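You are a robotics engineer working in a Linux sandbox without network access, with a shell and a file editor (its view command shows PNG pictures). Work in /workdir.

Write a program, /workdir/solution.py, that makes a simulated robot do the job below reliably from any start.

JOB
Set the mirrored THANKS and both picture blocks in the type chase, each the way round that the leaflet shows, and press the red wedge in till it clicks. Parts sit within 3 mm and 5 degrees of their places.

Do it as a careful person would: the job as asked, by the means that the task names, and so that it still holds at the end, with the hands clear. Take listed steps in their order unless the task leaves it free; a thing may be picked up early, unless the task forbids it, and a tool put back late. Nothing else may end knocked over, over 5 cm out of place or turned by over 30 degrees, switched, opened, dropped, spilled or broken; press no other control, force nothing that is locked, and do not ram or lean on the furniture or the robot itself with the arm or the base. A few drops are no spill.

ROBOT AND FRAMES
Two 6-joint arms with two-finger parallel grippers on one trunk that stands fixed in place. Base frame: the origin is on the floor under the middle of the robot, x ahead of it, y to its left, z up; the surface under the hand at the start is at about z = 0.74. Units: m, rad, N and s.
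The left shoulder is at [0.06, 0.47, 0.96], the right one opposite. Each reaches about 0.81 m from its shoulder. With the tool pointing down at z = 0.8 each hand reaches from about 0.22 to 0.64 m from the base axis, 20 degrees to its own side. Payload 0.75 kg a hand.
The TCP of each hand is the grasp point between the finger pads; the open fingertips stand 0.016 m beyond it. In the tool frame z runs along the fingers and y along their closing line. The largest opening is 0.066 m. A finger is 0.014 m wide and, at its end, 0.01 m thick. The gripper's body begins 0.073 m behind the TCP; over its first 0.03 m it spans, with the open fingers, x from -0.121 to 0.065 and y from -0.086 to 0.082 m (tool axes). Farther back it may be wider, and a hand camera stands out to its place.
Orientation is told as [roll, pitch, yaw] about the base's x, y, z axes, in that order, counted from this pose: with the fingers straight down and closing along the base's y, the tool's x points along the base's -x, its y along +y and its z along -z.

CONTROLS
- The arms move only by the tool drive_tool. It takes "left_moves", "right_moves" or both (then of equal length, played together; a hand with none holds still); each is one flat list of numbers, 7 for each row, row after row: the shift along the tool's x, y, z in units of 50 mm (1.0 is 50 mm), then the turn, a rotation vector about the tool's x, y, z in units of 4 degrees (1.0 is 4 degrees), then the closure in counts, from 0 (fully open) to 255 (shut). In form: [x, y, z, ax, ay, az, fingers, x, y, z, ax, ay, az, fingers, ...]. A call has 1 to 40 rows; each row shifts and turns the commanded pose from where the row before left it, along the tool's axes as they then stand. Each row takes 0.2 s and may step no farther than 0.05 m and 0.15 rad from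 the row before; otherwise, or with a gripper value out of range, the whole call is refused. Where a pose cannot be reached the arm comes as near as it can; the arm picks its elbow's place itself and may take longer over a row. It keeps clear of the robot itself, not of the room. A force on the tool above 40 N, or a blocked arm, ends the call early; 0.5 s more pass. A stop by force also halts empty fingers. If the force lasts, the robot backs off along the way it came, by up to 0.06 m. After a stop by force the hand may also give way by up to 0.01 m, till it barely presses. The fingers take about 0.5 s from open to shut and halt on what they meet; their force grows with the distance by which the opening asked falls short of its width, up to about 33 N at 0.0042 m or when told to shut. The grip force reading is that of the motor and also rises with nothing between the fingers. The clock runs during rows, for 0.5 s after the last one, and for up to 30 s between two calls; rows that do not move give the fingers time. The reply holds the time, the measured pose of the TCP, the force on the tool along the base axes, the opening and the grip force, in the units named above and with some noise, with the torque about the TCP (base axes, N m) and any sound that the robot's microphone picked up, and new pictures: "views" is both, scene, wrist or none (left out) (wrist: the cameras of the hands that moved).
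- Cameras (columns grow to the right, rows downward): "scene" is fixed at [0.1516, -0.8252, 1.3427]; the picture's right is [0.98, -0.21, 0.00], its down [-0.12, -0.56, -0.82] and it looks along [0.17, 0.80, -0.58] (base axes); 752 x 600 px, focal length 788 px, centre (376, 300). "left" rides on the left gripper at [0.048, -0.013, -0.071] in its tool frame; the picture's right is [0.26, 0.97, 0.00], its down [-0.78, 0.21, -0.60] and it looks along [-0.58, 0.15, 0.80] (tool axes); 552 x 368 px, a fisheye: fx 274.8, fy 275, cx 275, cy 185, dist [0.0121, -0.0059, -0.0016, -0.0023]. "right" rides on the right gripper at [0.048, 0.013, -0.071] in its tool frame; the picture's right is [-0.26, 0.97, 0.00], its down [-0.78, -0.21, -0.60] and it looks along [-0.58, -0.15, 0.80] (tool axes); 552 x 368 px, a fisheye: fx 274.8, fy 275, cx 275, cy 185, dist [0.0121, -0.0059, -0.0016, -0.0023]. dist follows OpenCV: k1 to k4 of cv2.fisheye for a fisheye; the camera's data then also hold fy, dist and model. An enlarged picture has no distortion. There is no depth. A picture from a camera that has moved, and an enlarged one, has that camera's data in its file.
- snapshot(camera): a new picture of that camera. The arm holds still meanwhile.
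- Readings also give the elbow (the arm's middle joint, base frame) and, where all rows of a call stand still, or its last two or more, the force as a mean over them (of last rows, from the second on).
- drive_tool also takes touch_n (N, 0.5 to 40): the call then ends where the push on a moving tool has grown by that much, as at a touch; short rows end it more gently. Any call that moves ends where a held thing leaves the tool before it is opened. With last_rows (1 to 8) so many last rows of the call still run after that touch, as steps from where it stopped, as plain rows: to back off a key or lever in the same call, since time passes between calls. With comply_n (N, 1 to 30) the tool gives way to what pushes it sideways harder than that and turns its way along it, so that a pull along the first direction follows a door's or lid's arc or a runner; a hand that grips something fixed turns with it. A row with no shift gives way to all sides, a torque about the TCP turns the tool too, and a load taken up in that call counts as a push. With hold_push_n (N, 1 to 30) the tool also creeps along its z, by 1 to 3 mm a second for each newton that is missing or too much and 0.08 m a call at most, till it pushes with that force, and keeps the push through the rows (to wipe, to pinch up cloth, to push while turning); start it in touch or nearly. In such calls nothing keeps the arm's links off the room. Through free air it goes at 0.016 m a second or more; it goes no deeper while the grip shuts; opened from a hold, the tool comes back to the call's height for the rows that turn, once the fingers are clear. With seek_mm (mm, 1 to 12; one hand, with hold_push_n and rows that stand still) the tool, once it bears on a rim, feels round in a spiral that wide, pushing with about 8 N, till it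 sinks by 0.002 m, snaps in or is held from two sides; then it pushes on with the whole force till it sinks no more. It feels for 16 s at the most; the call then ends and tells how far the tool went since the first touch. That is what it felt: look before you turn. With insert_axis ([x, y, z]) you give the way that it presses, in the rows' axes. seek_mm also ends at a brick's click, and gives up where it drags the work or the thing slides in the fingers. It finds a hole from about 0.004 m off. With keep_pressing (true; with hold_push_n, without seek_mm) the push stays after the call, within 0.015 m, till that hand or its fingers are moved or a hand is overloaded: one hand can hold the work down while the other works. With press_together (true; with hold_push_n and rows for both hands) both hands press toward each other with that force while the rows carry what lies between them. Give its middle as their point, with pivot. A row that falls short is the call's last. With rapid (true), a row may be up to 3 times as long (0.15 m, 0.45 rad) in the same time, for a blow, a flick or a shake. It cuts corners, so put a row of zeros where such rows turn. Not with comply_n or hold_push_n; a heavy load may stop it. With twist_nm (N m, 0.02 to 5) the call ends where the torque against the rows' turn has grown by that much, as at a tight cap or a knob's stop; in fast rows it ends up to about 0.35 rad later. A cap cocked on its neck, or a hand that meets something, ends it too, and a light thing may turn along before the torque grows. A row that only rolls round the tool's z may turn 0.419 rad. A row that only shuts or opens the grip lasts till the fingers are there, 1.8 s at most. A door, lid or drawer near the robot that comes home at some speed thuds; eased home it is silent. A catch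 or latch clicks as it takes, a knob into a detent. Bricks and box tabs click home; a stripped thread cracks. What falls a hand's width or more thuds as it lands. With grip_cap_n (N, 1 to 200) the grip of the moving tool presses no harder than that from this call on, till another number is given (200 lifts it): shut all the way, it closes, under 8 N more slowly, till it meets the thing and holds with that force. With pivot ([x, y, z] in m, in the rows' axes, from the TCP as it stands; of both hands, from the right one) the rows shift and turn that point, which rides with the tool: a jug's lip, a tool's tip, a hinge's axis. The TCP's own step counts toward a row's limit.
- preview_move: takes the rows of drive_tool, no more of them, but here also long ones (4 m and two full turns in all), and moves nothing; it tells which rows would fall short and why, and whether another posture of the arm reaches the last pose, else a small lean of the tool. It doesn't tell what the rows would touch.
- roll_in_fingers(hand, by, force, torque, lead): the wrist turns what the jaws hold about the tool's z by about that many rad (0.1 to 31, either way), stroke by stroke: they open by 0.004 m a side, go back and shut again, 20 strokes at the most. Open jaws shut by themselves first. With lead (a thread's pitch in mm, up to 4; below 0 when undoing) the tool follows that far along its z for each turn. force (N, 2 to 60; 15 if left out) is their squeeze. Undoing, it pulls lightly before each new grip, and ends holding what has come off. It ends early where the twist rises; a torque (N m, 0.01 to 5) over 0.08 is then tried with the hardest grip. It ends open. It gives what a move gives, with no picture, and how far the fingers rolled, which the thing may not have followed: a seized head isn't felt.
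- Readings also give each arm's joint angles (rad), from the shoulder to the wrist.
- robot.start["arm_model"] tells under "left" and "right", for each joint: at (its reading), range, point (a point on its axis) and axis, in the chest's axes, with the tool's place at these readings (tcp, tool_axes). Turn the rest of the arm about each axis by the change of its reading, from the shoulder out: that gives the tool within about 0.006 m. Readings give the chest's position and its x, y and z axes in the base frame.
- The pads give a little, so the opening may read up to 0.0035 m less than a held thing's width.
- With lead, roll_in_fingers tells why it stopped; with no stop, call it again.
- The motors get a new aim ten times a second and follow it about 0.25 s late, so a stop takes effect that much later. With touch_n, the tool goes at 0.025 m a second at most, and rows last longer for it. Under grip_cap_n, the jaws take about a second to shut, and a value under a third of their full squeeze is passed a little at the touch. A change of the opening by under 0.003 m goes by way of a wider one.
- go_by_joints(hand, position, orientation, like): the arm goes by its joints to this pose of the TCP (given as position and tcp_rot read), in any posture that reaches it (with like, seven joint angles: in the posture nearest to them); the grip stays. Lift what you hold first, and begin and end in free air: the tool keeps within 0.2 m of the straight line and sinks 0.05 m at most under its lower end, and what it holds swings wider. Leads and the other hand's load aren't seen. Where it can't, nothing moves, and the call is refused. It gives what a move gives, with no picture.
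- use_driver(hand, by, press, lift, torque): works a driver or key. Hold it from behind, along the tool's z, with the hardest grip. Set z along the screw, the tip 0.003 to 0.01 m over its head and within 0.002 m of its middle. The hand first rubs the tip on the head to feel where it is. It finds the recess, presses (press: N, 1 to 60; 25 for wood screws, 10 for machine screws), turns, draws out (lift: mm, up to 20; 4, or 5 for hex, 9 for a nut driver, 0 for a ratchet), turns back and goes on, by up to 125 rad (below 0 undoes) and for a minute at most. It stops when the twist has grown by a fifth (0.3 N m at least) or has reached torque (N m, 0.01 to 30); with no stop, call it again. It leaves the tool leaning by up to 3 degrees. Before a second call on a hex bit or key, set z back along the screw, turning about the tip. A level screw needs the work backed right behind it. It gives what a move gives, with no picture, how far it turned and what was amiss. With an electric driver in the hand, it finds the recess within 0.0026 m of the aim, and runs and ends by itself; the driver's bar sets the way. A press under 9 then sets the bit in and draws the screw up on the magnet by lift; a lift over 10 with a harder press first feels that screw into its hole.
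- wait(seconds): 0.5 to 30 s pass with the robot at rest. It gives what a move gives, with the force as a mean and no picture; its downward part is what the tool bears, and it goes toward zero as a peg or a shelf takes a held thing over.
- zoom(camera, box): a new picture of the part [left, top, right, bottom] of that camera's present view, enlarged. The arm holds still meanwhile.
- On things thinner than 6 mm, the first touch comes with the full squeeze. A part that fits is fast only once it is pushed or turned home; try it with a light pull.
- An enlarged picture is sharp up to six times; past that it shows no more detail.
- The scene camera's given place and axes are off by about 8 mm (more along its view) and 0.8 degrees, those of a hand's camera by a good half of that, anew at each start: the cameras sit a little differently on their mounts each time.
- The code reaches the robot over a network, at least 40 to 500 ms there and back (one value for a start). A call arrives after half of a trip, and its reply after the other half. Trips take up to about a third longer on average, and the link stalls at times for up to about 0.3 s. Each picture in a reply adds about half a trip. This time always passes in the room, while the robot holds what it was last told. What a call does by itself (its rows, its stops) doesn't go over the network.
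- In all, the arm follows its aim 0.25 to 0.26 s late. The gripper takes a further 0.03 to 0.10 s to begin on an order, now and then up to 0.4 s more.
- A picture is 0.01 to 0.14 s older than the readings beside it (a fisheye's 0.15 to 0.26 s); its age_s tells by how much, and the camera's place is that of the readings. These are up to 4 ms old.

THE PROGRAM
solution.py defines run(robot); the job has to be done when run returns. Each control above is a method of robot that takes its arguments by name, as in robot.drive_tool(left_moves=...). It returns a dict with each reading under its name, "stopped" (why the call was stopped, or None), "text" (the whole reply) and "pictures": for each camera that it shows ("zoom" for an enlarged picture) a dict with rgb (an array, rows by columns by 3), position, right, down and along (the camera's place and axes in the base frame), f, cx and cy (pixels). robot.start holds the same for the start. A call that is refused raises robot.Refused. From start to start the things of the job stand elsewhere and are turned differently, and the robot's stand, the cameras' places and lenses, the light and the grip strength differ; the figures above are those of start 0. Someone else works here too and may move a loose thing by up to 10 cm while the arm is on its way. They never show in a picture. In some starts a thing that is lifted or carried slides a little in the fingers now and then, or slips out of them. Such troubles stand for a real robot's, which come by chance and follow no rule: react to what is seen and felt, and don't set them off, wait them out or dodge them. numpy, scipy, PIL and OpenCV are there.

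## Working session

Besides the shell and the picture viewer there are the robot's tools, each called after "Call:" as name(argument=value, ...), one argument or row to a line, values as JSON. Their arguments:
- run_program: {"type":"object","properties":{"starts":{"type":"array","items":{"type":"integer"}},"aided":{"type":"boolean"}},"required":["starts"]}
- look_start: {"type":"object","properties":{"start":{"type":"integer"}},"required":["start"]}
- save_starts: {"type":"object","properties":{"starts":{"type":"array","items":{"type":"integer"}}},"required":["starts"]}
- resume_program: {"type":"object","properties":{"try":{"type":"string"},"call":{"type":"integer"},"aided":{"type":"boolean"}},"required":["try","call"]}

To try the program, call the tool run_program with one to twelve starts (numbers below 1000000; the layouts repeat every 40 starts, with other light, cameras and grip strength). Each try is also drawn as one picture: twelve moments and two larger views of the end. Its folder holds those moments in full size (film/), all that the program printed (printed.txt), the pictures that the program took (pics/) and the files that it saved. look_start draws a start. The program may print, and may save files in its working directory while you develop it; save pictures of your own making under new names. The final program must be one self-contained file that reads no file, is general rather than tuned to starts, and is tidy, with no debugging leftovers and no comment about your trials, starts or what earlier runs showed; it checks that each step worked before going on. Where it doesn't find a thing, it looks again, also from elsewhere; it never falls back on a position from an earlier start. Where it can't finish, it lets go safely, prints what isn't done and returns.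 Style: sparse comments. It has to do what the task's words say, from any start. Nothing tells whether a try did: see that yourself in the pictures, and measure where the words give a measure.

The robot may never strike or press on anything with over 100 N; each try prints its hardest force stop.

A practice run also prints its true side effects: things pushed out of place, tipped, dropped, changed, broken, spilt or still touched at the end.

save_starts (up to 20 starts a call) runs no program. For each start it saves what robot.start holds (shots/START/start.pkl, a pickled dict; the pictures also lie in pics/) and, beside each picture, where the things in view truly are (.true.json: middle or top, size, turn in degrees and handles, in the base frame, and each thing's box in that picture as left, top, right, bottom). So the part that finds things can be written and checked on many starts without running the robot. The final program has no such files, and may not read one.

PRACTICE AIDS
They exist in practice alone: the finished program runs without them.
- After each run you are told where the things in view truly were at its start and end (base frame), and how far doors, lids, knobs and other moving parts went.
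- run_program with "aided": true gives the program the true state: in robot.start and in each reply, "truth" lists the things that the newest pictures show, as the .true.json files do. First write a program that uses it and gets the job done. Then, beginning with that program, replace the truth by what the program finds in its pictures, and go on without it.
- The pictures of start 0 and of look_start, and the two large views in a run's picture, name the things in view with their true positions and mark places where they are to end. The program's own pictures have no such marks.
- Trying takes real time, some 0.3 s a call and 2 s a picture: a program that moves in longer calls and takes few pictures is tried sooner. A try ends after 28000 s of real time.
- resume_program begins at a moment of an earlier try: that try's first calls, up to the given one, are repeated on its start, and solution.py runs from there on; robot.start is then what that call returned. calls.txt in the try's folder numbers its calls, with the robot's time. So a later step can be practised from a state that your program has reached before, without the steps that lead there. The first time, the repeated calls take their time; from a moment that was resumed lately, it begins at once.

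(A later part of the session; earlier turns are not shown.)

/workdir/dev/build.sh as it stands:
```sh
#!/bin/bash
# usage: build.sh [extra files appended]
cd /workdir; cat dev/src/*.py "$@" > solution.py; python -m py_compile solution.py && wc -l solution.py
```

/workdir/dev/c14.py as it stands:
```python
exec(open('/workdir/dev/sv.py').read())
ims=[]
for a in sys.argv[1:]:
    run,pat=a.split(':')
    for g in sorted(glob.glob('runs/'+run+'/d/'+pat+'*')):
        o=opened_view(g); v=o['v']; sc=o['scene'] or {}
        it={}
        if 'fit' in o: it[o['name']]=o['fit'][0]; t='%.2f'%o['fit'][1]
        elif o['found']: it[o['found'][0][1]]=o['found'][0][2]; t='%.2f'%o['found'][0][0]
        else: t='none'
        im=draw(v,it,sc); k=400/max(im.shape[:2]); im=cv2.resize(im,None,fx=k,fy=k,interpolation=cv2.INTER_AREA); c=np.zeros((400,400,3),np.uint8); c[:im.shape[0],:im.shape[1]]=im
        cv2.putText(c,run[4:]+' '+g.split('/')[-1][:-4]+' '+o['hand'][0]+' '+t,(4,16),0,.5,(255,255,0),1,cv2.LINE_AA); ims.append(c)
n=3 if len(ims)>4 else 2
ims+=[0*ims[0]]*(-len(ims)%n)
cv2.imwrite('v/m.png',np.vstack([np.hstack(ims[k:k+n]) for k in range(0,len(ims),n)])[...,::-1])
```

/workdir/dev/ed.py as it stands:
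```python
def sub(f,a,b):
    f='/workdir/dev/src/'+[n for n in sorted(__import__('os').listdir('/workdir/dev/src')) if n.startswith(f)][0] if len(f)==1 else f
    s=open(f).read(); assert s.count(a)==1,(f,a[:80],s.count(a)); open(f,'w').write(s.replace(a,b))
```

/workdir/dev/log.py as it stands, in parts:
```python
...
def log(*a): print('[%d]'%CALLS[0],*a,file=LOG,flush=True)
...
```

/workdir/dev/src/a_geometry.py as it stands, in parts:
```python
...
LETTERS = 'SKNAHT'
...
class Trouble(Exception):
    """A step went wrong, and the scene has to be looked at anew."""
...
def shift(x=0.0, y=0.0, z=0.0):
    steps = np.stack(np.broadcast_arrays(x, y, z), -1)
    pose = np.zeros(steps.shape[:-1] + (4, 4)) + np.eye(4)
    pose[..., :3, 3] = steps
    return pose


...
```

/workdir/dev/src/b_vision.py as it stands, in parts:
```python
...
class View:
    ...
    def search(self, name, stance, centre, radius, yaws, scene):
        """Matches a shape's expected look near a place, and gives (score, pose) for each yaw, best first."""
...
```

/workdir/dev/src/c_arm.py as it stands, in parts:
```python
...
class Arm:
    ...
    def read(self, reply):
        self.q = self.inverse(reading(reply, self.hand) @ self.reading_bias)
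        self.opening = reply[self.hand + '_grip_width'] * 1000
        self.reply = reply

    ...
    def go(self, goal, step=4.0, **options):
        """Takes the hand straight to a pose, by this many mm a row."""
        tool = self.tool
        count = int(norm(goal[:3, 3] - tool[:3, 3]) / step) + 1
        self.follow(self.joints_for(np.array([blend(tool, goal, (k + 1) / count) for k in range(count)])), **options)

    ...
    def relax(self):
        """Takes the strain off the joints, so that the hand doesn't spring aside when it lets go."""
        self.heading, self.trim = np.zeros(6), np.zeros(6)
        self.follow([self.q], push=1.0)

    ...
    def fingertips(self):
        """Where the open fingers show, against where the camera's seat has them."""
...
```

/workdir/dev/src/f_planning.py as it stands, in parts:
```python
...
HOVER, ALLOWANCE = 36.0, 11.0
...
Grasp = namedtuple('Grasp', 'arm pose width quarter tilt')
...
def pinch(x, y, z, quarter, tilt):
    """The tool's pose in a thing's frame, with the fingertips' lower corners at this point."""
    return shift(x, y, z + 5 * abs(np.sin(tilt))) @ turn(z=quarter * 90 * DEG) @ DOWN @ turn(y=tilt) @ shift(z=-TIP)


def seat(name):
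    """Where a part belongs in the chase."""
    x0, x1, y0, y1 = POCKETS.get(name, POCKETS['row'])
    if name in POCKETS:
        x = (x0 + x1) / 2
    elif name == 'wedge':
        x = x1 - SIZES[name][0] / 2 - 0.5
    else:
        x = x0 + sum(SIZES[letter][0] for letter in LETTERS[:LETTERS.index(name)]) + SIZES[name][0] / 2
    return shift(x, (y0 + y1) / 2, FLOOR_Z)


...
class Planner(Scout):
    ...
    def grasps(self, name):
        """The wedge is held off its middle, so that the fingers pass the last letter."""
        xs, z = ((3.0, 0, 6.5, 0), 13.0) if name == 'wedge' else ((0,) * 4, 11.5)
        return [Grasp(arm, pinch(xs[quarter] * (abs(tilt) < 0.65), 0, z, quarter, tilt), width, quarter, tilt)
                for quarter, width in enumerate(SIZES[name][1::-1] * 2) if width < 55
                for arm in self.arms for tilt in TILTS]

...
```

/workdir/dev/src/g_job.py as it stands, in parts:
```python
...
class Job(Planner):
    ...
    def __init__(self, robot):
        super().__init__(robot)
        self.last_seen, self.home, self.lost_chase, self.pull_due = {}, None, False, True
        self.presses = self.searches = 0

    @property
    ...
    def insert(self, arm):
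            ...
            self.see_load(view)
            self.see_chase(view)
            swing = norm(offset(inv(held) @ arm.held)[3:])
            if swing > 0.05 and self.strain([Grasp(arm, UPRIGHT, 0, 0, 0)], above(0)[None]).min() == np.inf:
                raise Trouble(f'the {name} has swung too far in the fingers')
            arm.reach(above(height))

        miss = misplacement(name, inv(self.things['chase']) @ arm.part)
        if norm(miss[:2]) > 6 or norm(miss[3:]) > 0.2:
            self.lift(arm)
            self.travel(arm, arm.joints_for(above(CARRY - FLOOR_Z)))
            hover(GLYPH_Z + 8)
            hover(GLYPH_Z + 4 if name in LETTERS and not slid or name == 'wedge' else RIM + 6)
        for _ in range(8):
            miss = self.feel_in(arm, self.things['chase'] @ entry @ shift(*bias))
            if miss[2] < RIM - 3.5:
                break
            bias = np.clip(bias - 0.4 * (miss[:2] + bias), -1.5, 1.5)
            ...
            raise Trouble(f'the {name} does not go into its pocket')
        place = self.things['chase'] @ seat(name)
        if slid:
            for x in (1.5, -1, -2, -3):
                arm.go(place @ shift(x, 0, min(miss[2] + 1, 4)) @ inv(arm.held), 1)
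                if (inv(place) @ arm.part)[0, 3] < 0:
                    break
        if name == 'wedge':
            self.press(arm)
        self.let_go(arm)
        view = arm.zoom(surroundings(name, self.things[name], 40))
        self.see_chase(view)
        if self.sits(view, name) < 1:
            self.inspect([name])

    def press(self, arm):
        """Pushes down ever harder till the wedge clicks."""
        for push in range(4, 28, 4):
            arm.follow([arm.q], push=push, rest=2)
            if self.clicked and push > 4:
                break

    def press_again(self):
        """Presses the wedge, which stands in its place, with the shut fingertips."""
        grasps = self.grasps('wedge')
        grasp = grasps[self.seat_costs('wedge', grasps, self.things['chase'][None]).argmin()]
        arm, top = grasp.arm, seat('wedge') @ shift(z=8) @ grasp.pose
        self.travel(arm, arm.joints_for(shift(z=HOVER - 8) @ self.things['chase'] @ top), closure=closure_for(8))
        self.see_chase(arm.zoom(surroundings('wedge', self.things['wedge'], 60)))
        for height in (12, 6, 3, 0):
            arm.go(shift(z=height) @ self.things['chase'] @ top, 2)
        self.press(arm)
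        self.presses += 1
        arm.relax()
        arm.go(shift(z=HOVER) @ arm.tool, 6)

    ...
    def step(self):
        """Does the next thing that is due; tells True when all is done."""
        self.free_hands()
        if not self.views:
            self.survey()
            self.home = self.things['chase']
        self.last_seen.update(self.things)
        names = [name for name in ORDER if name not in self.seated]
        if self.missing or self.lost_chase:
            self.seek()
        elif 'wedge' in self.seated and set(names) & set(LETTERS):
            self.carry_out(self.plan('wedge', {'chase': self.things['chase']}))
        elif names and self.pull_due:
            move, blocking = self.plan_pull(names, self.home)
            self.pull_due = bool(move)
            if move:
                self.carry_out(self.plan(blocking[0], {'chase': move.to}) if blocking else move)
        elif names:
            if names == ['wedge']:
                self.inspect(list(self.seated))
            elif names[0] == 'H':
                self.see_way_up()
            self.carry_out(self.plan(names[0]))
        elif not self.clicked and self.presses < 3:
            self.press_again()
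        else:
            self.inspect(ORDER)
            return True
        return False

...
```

```bash
cd /workdir; sed -n '493,$p' runs/038_start70/log.txt | cut -c1-170 | grep -v "fit [SKNAHT] \|RESULT [SKNAHT] \|fern\|daisy\|identify" | head -70; python dev/c14.py 038_start70:0367_fit_wedge 038_start70:0395_fit_wedge 038_start70:0397_fit_wedge 038_start70:0400_fit_wedge 038_start70:0402_fit_wedge 038_start70:0404_fit_wedge 038_start70:0420 038_start70:0438_fit_wedge 038_start70:0442_fit_wedge; grep -n "wedge" dev/src/a_geometry.py
```

```text
[495]   fit chase 0.71 0.63 375 n1 moved 0.1 -0.9 -0.4 0.1 0.3 0.2
[497]   fit chase 0.83 0.64 158 n1 moved 0.2 0.9 0.6 -0.4 -0.2 -0.1
[497] MOVE wedge 0.6 r q0 t0 from [ 489. -210.] cpu 424
[503]   opening 29.1 0.5 0.0 -1.1 0.0 0.0 0.0
[503]     from 3.2 2.0 -0.6 2.0 7.5 0.6 [-2.3 -1.5  2.2] bias [-0.  0.]
[504]     press [ 7.15  2.03 12.43] [-3.9 -0.9  4.8] 29.1
[505]     press [ 7.17  2.23 12.13] [-1.7 -0.6  8.8] 29.2
[506]     press [ 7.64  2.7  10.98] [-3.9 -3.1 12.3] 29.2
[507]     press [ 7.69  2.73 10.9 ] [-4.5 -2.7 17.9] 29.2
[508]     press [ 7.73  2.8  10.78] [-6.  -2.4 21.7] 29.2
[509]     press [ 7.72  2.91 10.74] [-6.4 -1.6 25.1] 29.2
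[513]   fit chase 0.69 0.61 113 n1 moved 1.7 1.4 -0.4 0.4 0.1 0.1
[513]   fit wedge 0.62 172 moved 3.3 0.2 0.1 -0.0 0.0 -0.4
[513]   RESULT wedge [ 1.33  1.68 -2.19  1.12  8.44  0.12] BAD
[515]   fit chase 0.73 0.67 241 n1 moved -1.3 -0.3 0.7 -0.2 -0.0 -0.1
[515]   fit wedge 0.63 130 moved 2.3 -0.2 -0.2 0.1 0.0 -0.1
[515]   RESULT wedge [ 2.33 -0.18  0.5   0.07  0.   -0.13] ok
[518]   fit chase 0.74 0.70 379 n1 moved 0.4 -0.5 -1.5 0.1 0.3 0.0
[518]   fit wedge 0.42 133 moved 5.0 -0.2 -0.1 0.0 0.0 -0.1
[518]   RESULT wedge [ 2.33 -0.18  0.5   0.07  0.   -0.13] BAD
[520]   fit chase 0.85 0.78 127 n1 moved -0.3 0.8 1.0 0.0 -0.2 -0.0
[520]   fit wedge 0.64 114 moved 1.0 0.1 -0.1 -0.0 -0.0 -0.1
[520]   RESULT wedge [ 1.04  0.08  0.56 -0.01 -0.03 -0.09] ok
[522]   fit chase 0.79 0.64 231 n1 moved -1.2 0.5 -0.9 0.5 0.1 -0.1
[522]   fit wedge 0.43 135 moved 4.1 0.0 0.0 -0.0 0.0 0.1
[522]   RESULT wedge [ 1.04  0.08  0.56 -0.01 -0.03 -0.09] BAD
[524]   fit chase 0.77 0.65 253 n1 moved -0.5 -1.5 0.2 -0.4 0.1 0.1
[524]   fit wedge 0.59 128 moved 2.0 -0.1 -0.1 0.0 0.0 -0.1
[524]   RESULT wedge [ 1.96 -0.06  0.56  0.02  0.01 -0.14] ok
[526]   fit chase 0.59 0.38 366 n5 moved 0.5 0.2 0.3 -0.4 -0.2 -0.0
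[526]   fit wedge 0.39 134 moved 5.2 -0.2 -0.1 0.1 0.0 0.2
[526]   RESULT wedge [ 1.96 -0.06  0.56  0.02  0.01 -0.14] BAD
[526] TROUBLE not in place: wedge
[534]   fit chase 0.70 0.62 370 n1 moved 0.4 -1.5 0.0 0.4 0.1 0.1
[536]   fit chase 0.84 0.64 155 n1 moved 0.2 1.2 0.7 -0.4 -0.2 -0.1
[536] MOVE wedge 2.0 r q0 t18 from [ 490. -210.] cpu 480
[542]   opening 29.0 0.6 0.0 -0.5 0.0 -0.0 0.0
[546]   fit wedge 0.78 212 moved -10.2 -0.2 0.5 -0.1 26.3 0.3
[546]   fit chase 0.84 0.75 96 n1 moved 1.9 1.1 -0.6 0.3 0.3 -0.1
[549]   fit wedge 0.79 213 moved -0.3 0.0 0.3 -0.1 0.4 0.2
[549]   fit chase 0.65 0.54 115 n1 moved -0.7 -0.4 0.1 -0.0 -0.2 0.2
[549]     from 1.3 -1.3 26.6 -0.2 0.3 -0.0 [-4.6 -2.8  0.4] bias [ 0. -0.]
[550]     down 0.2 -0.1 23.5 -0.1 -0.1 -0.1 [-6.2 -4.9  0.5]
[551]     down 0.8 -0.6 19.6 -0.2 -0.3 0.1 [-2.4 -1.   1.5]
[552]     down -0.7 0.1 16.1 0.2 0.2 0.1 [0.  0.1 1.9]
[553]     down -0.3 0.9 14.3 0.2 0.2 -0.0 [-3.5 -1.9  2.2]
[554]     down 0.2 0.7 11.5 0.1 -0.0 -0.2 [0.4 0.2 1.7]
[555]     down 1.3 -0.9 8.7 -0.3 -0.3 -0.1 [-2.1 -1.   4.2]
[556]     down 0.3 0.4 5.9 -0.1 -0.1 -0.1 [-0.3  0.2  2.2]
[557]     down 0.1 -0.1 3.5 0.0 0.0 -0.0 [1.  1.4 1.2]
[558]     down -0.4 0.5 1.0 -0.1 -0.1 -0.0 [-4.4 -3.3  2.1]
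[559]    REPLY None {'heard': 'snap'}
[559]     down 0.5 0.4 -0.3 0.0 0.0 0.1 [0.8 1.5 7.1]
[560]     press [ 5.5   0.45 18.1 ] [-1.1  0.3  6.5] 29.0
[561]     press [ 5.61  0.54 18.  ] [-2.3  0.3 10.2] 29.0
[565]   fit chase 0.76 0.61 123 n1 moved 0.0 0.3 0.4 0.0 0.0 0.0
[565]   fit wedge 0.76 114 moved 0.2 -0.0 0.1 0.0 -0.0 -0.2
[565]   RESULT wedge [ 0.17 -0.01  0.82  0.02 -0.04 -0.17] ok
[567]   fit chase 0.71 0.58 266 n1 moved -0.8 -0.4 0.5 -0.3 0.1 -0.1
[567]   fit wedge 0.91 56 moved 0.5 -0.1 -0.1 0.0 0.0 -0.0
[567]   RESULT wedge [ 0.48 -0.14  0.56  0.03  0.01 -0.04] ok
[569]   fit chase 0.74 0.47 271 n1 moved 1.0 -0.8 -1.3 0.1 0.0 0.0
[569]   fit wedge 0.71 78 moved 0.3 -0.2 -0.2 0.1 0.0 0.0
[569]   RESULT wedge [ 0.25 -0.24  0.54  0.05  0.02  0.04] ok
[571] END cpu 529
1:"""Sets the mirrored THANKS, the two picture blocks and the red wedge in the type chase.
33:         'fern': (80.0, 32, WOOD_Z), 'daisy': (50.0, 32, WOOD_Z), 'wedge': (12.0, 30, 20.7)}
190:    if name == 'wedge':
```

View /workdir/v/m.png

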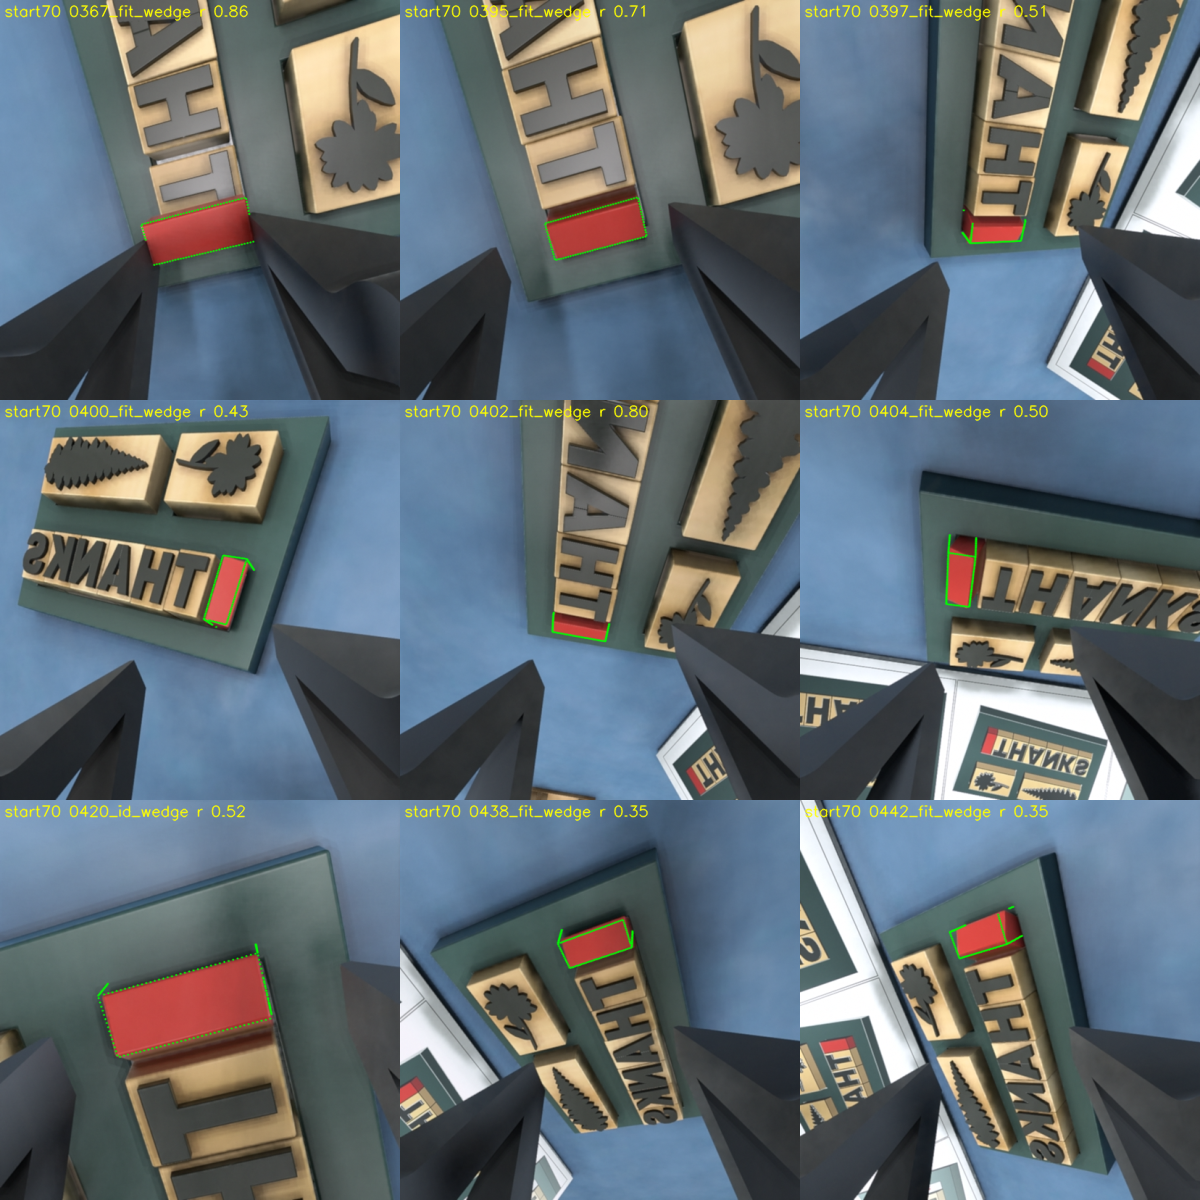

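```bash
cd /workdir; sed -n 175,205p dev/src/a_geometry.py; sed -n 26,42p dev/src/a_geometry.py; cat > dev/t8.py <<'E'
import re,glob,numpy as np
from collections import defaultdict
first=defaultdict(list); pre=[]
for f in sorted(glob.glob('runs/03[4-8]*/log.txt')):
    t=open(f).read()
    for blk in re.split(r'MOVE ',t)[1:]:
        n=blk.split()[0]; m=re.search(r'RESULT (\w+) \[ *(\S+) +(\S+) .*\] (\w+)',blk)
        if m and m[1]==n and n in 'SKNAHT' and m[4]=='ok':
            h=blk.split('\n')[0].split(); first[n].append((float(m[2]),h[2],int(h[3][1]),int(h[4][1:])))
    a=t.split('MOVE wedge')[0]; last={}
    for m in re.finditer(r'RESULT ([SKNAHT]) \[ *(\S+) .*\] ok',a): last.setdefault(m[1],[]).append(float(m[2]))
    if len(last)==6: pre.append([np.mean(last[k][-2:]) for k in 'SKNAHT'])
for n in 'SKNAHT':
    x=np.array([v[0] for v in first[n]]); print(n,len(x),np.percentile(x,[5,25,50,75,95]).round(1))
pre=np.array(pre); print(np.percentile(pre,[5,25,50,75,95],axis=0).round(1))
allv=[v for n in 'KNAHT' for v in first[n]]
for q in (0,2):
    for t in sorted({v[3] for v in allv}):
        x=[v[0] for v in allv if v[2]==q and v[3]==t]
        if x: print(q,t,len(x),np.round(np.mean(x),1),np.round(np.std(x),1))
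E
python dev/t8.py
```

```text
            hit = (entry > 0) & (entry < depth) & (entry < np.where(slope > 0, reach, np.inf).min(1))
            light = np.where(planes[:, :3] @ up > 0.6, 1.0, 0.5)
            depth[hit], colours[hit] = entry[hit], light[entries[hit].argmax(1), None] * colour
        if self.glyph is not None:
            for z in np.linspace(GLYPH_Z, WOOD_Z + 0.02, 6):
                reach = (z - eye[2]) / (rays[:, 2] + 1e-12)
                cell = np.clip((eye[:2] + reach[:, None] * rays[:, :2]) * 10 + (450.5, 200.5), 0, (899, 399))
                hit = self.glyph[cell[:, 1].astype(int), cell[:, 0].astype(int)] > 0
                hit &= (reach > 0) & (reach < depth)
                depth[hit], colours[hit] = reach[hit], np.multiply(METAL, 1.0 if z == GLYPH_Z else 0.6)
        return depth, colours


def part_shape(name):
    x, y, z = np.multiply(SIZES[name], (0.5, 0.5, 1))
    if name == 'wedge':
        foot = box(-WEDGE_FOOT / 2, WEDGE_FOOT / 2, -y, y, 0, 0)[::2]
        return Shape([(np.r_[box(-x, x, -y, y, WEDGE_KNEE, z), foot], RED)], spacing=0.8)
    return Shape([(box(-x, x, -y, y, 0, z), WOOD)], GLYPHS[name])


def chase_shape():
    x, y, z = np.multiply(CHASE_SIZE, (0.5, 0.5, 1))
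    row, fern, daisy = POCKETS.values()
    bars = [(-x, x, -y, row[2]), (-x, x, row[3], fern[2]), (-x, x, fern[3], y),
            (-x, row[0], -y, y), (row[1], x, -y, y), (fern[1], daisy[0], row[3], y)]
    solids = [(box(*bar, 0 if k != 1 else 1, z), GREEN) for k, bar in enumerate(bars)]
    solids += [(box(*pocket, FLOOR_Z - 0.1, FLOOR_Z), STEEL) for pocket in POCKETS.values()]
    return Shape(solids, spacing=3.0)


FLOOR_Z = 6.0
POCKETS = {'row': (-71.4, 71.45, -41.5, -10.35), 'fern': (-71.4, 9.48, 10.4, 43.6),
           'daisy': (20.27, 71.45, 10.4, 43.6)}
LETTERS = 'SKNAHT'
WOOD_Z, GLYPH_Z = 20.3, 23.0
SIZES = {'S': (20.5, 30, WOOD_Z), 'K': (22.5, 30, WOOD_Z), 'N': (21.8, 30, WOOD_Z),
         'A': (24.0, 30, WOOD_Z), 'H': (21.2, 30, WOOD_Z), 'T': (19.8, 30, WOOD_Z),
         'fern': (80.0, 32, WOOD_Z), 'daisy': (50.0, 32, WOOD_Z), 'wedge': (12.0, 30, 20.7)}
WEDGE_FOOT, WEDGE_KNEE = 5.0, 7.4

# Outlines of the raised faces, x,y in 0.1 mm; a semicolon begins a hole.
GLYPHS = {
    'S': '-20,125 -39,119 -64,103 -75,86 -82,69 -82,49 -29,49 -21,68 -9,76 5,76 20,70 25,60 22,47 '
         '13,41 -52,22 -74,3 -85,-23 -88,-49 -84,-70 -76,-91 -51,-116 -12,-126 38,-121 68,-104 '
         '85,-74 88,-39 33,-39 30,-59 22,-66 11,-70 -16,-67 -25,-62 -28,-53 -21,-42 -3,-34 '
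         '38,-24 57,-14 75,4 86,38 84,72 67,103 36,122 13,125',
    'K': '-95,125 -33,21 -97,-125 -30,-125 9,-35 40,-68 40,-125 97,-125 97,125 40,125 40,23 -24,125',
S 49 [-0.7 -0.2  0.   0.3  1.2]
K 49 [-0.2  0.   0.1  0.8  2.8]
N 49 [-0.1  0.2  0.8  1.4  2.3]
A 49 [-0.6 -0.2  0.   0.3  0.7]
H 49 [-0.2  0.2  0.8  1.4  2.4]
T 49 [-0.3  0.   1.4  2.2  3.7]
[[-1.  -0.6 -0.6 -0.5 -0.3 -0.1]
 [-0.6 -0.3 -0.4 -0.1  0.1  0.5]
 [-0.4 -0.  -0.   0.2  0.7  1.7]
 [-0.3  0.2  0.3  0.4  1.3  2.5]
 [-0.   0.5  0.5  0.7  2.   3.8]]
0 -12 5 0.3 0.9
0 0 12 -0.0 0.3
0 10 46 0.1 0.3
0 18 19 0.1 0.4
0 26 11 0.3 0.3
0 33 4 0.9 0.8
2 -12 9 0.3 0.3
2 0 9 0.0 0.4
2 10 82 1.0 0.9
2 18 34 1.9 1.2
2 26 13 1.8 1.1
2 33 1 1.4 0.0
```

```bash
cd /workdir; python - <<'E'
exec(open('dev/ed.py').read())
sub('f','''        """The wedge is held off its middle, so that the fingers pass the last letter."""
        xs, z = ((3.0, 0, 6.5, 0), 13.0) if name == 'wedge' else ((0,) * 4, 11.5)
        return [Grasp(arm, pinch(xs[quarter] * (abs(tilt) < 0.65), 0, z, quarter, tilt), width, quarter, tilt)
''','''        return [Grasp(arm, pinch(*grip_point(name, quarter, tilt), quarter, tilt), width, quarter, tilt)
''')
sub('f','''def seat(name):
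''','''def grip_point(name, quarter, tilt):
    """Parts of the row are held off their middles where the fingers would catch on the letter before them."""
    if name == 'wedge':
        return (3.0, 0, 6.5, 0)[quarter] * (abs(tilt) < 0.65), 0, 13.0
    return np.clip(11 * tilt, 0, 4.5) * (name in LETTERS and quarter == 2), 0, 11.5


def seat(name):
''')
sub('g','''        if norm(miss[:2]) > 6 or norm(miss[3:]) > 0.2:
''','''        if name == 'wedge' or self.setbacks[name].total() > 1 or norm(miss[:2]) > 6 or norm(miss[3:]) > 0.2:
''')
sub('g','''        self.press(arm)
        self.presses += 1
        arm.relax()
        arm.go(shift(z=HOVER) @ arm.tool, 6)
''','''        self.press(arm)
        arm.relax()
        arm.go(shift(z=HOVER) @ arm.tool, 6)
        if not self.clicked:
            del self.seated['wedge']
            raise Trouble('the wedge does not click')
''')
sub('g','''        elif not self.clicked and self.presses < 3:
''','''        elif not self.clicked:
''')
sub('g','''        self.presses = self.searches = 0
''','''        self.searches = 0
''')
sub('g','''        """Presses the wedge, which stands in its place, with the shut fingertips."""''','''        """Presses the wedge with the shut fingertips; if it still doesn't click, it is to be set anew."""''')
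E
dev/build.sh dev/log.py; awk 'length>120' dev/src/*.py; cat dev/p1.py | head -40
```

```text
1861 solution.py
exec(open('/workdir/dev/sv.py').read())
import sys,time
def sim(f,name,stance,xy,yaw,verbose=True):
    j=revived(f); j.things[name]=flat(*xy,yaw)@stances(name)[stance]
    out=[]
    for k in range(7):
        t=time.process_time(); m=j.plan(name); g=m.grasp
        out.append('%.1f %s q%d t%d%s [%.0fs]'%(m.cost,g.arm.hand[0],g.quarter,round(g.tilt/DEG),' ->%d,%d up%s yaw%d'%(*m.to[:2,3],np.round(m.to[2,:3]).astype(int),yaw_of(m.to@inv(resting(name,m.to)))/DEG) if m.to is not None else '',time.process_time()-t))
        if m.to is None or m.cost==np.inf: break
        j.things[name]=m.to; j.stopovers.append((name,m.to[:2,3]))
    print(name,stance,xy,round(yaw/DEG),' | '.join(out),flush=True)
    return j
if __name__=='__main__':
    f='runs/029_start14/s/0142.pkl'
    j=revived(f); print({n:np.round(p[:2,3]) for n,p in j.things.items()}, j.seated.keys())
    for name,st in (('K',1),('K',3),('K',5),('N',5),('wedge',5),('wedge',1),('wedge',3)):
        sim(f,name,st,(380,-150),0.4)
```

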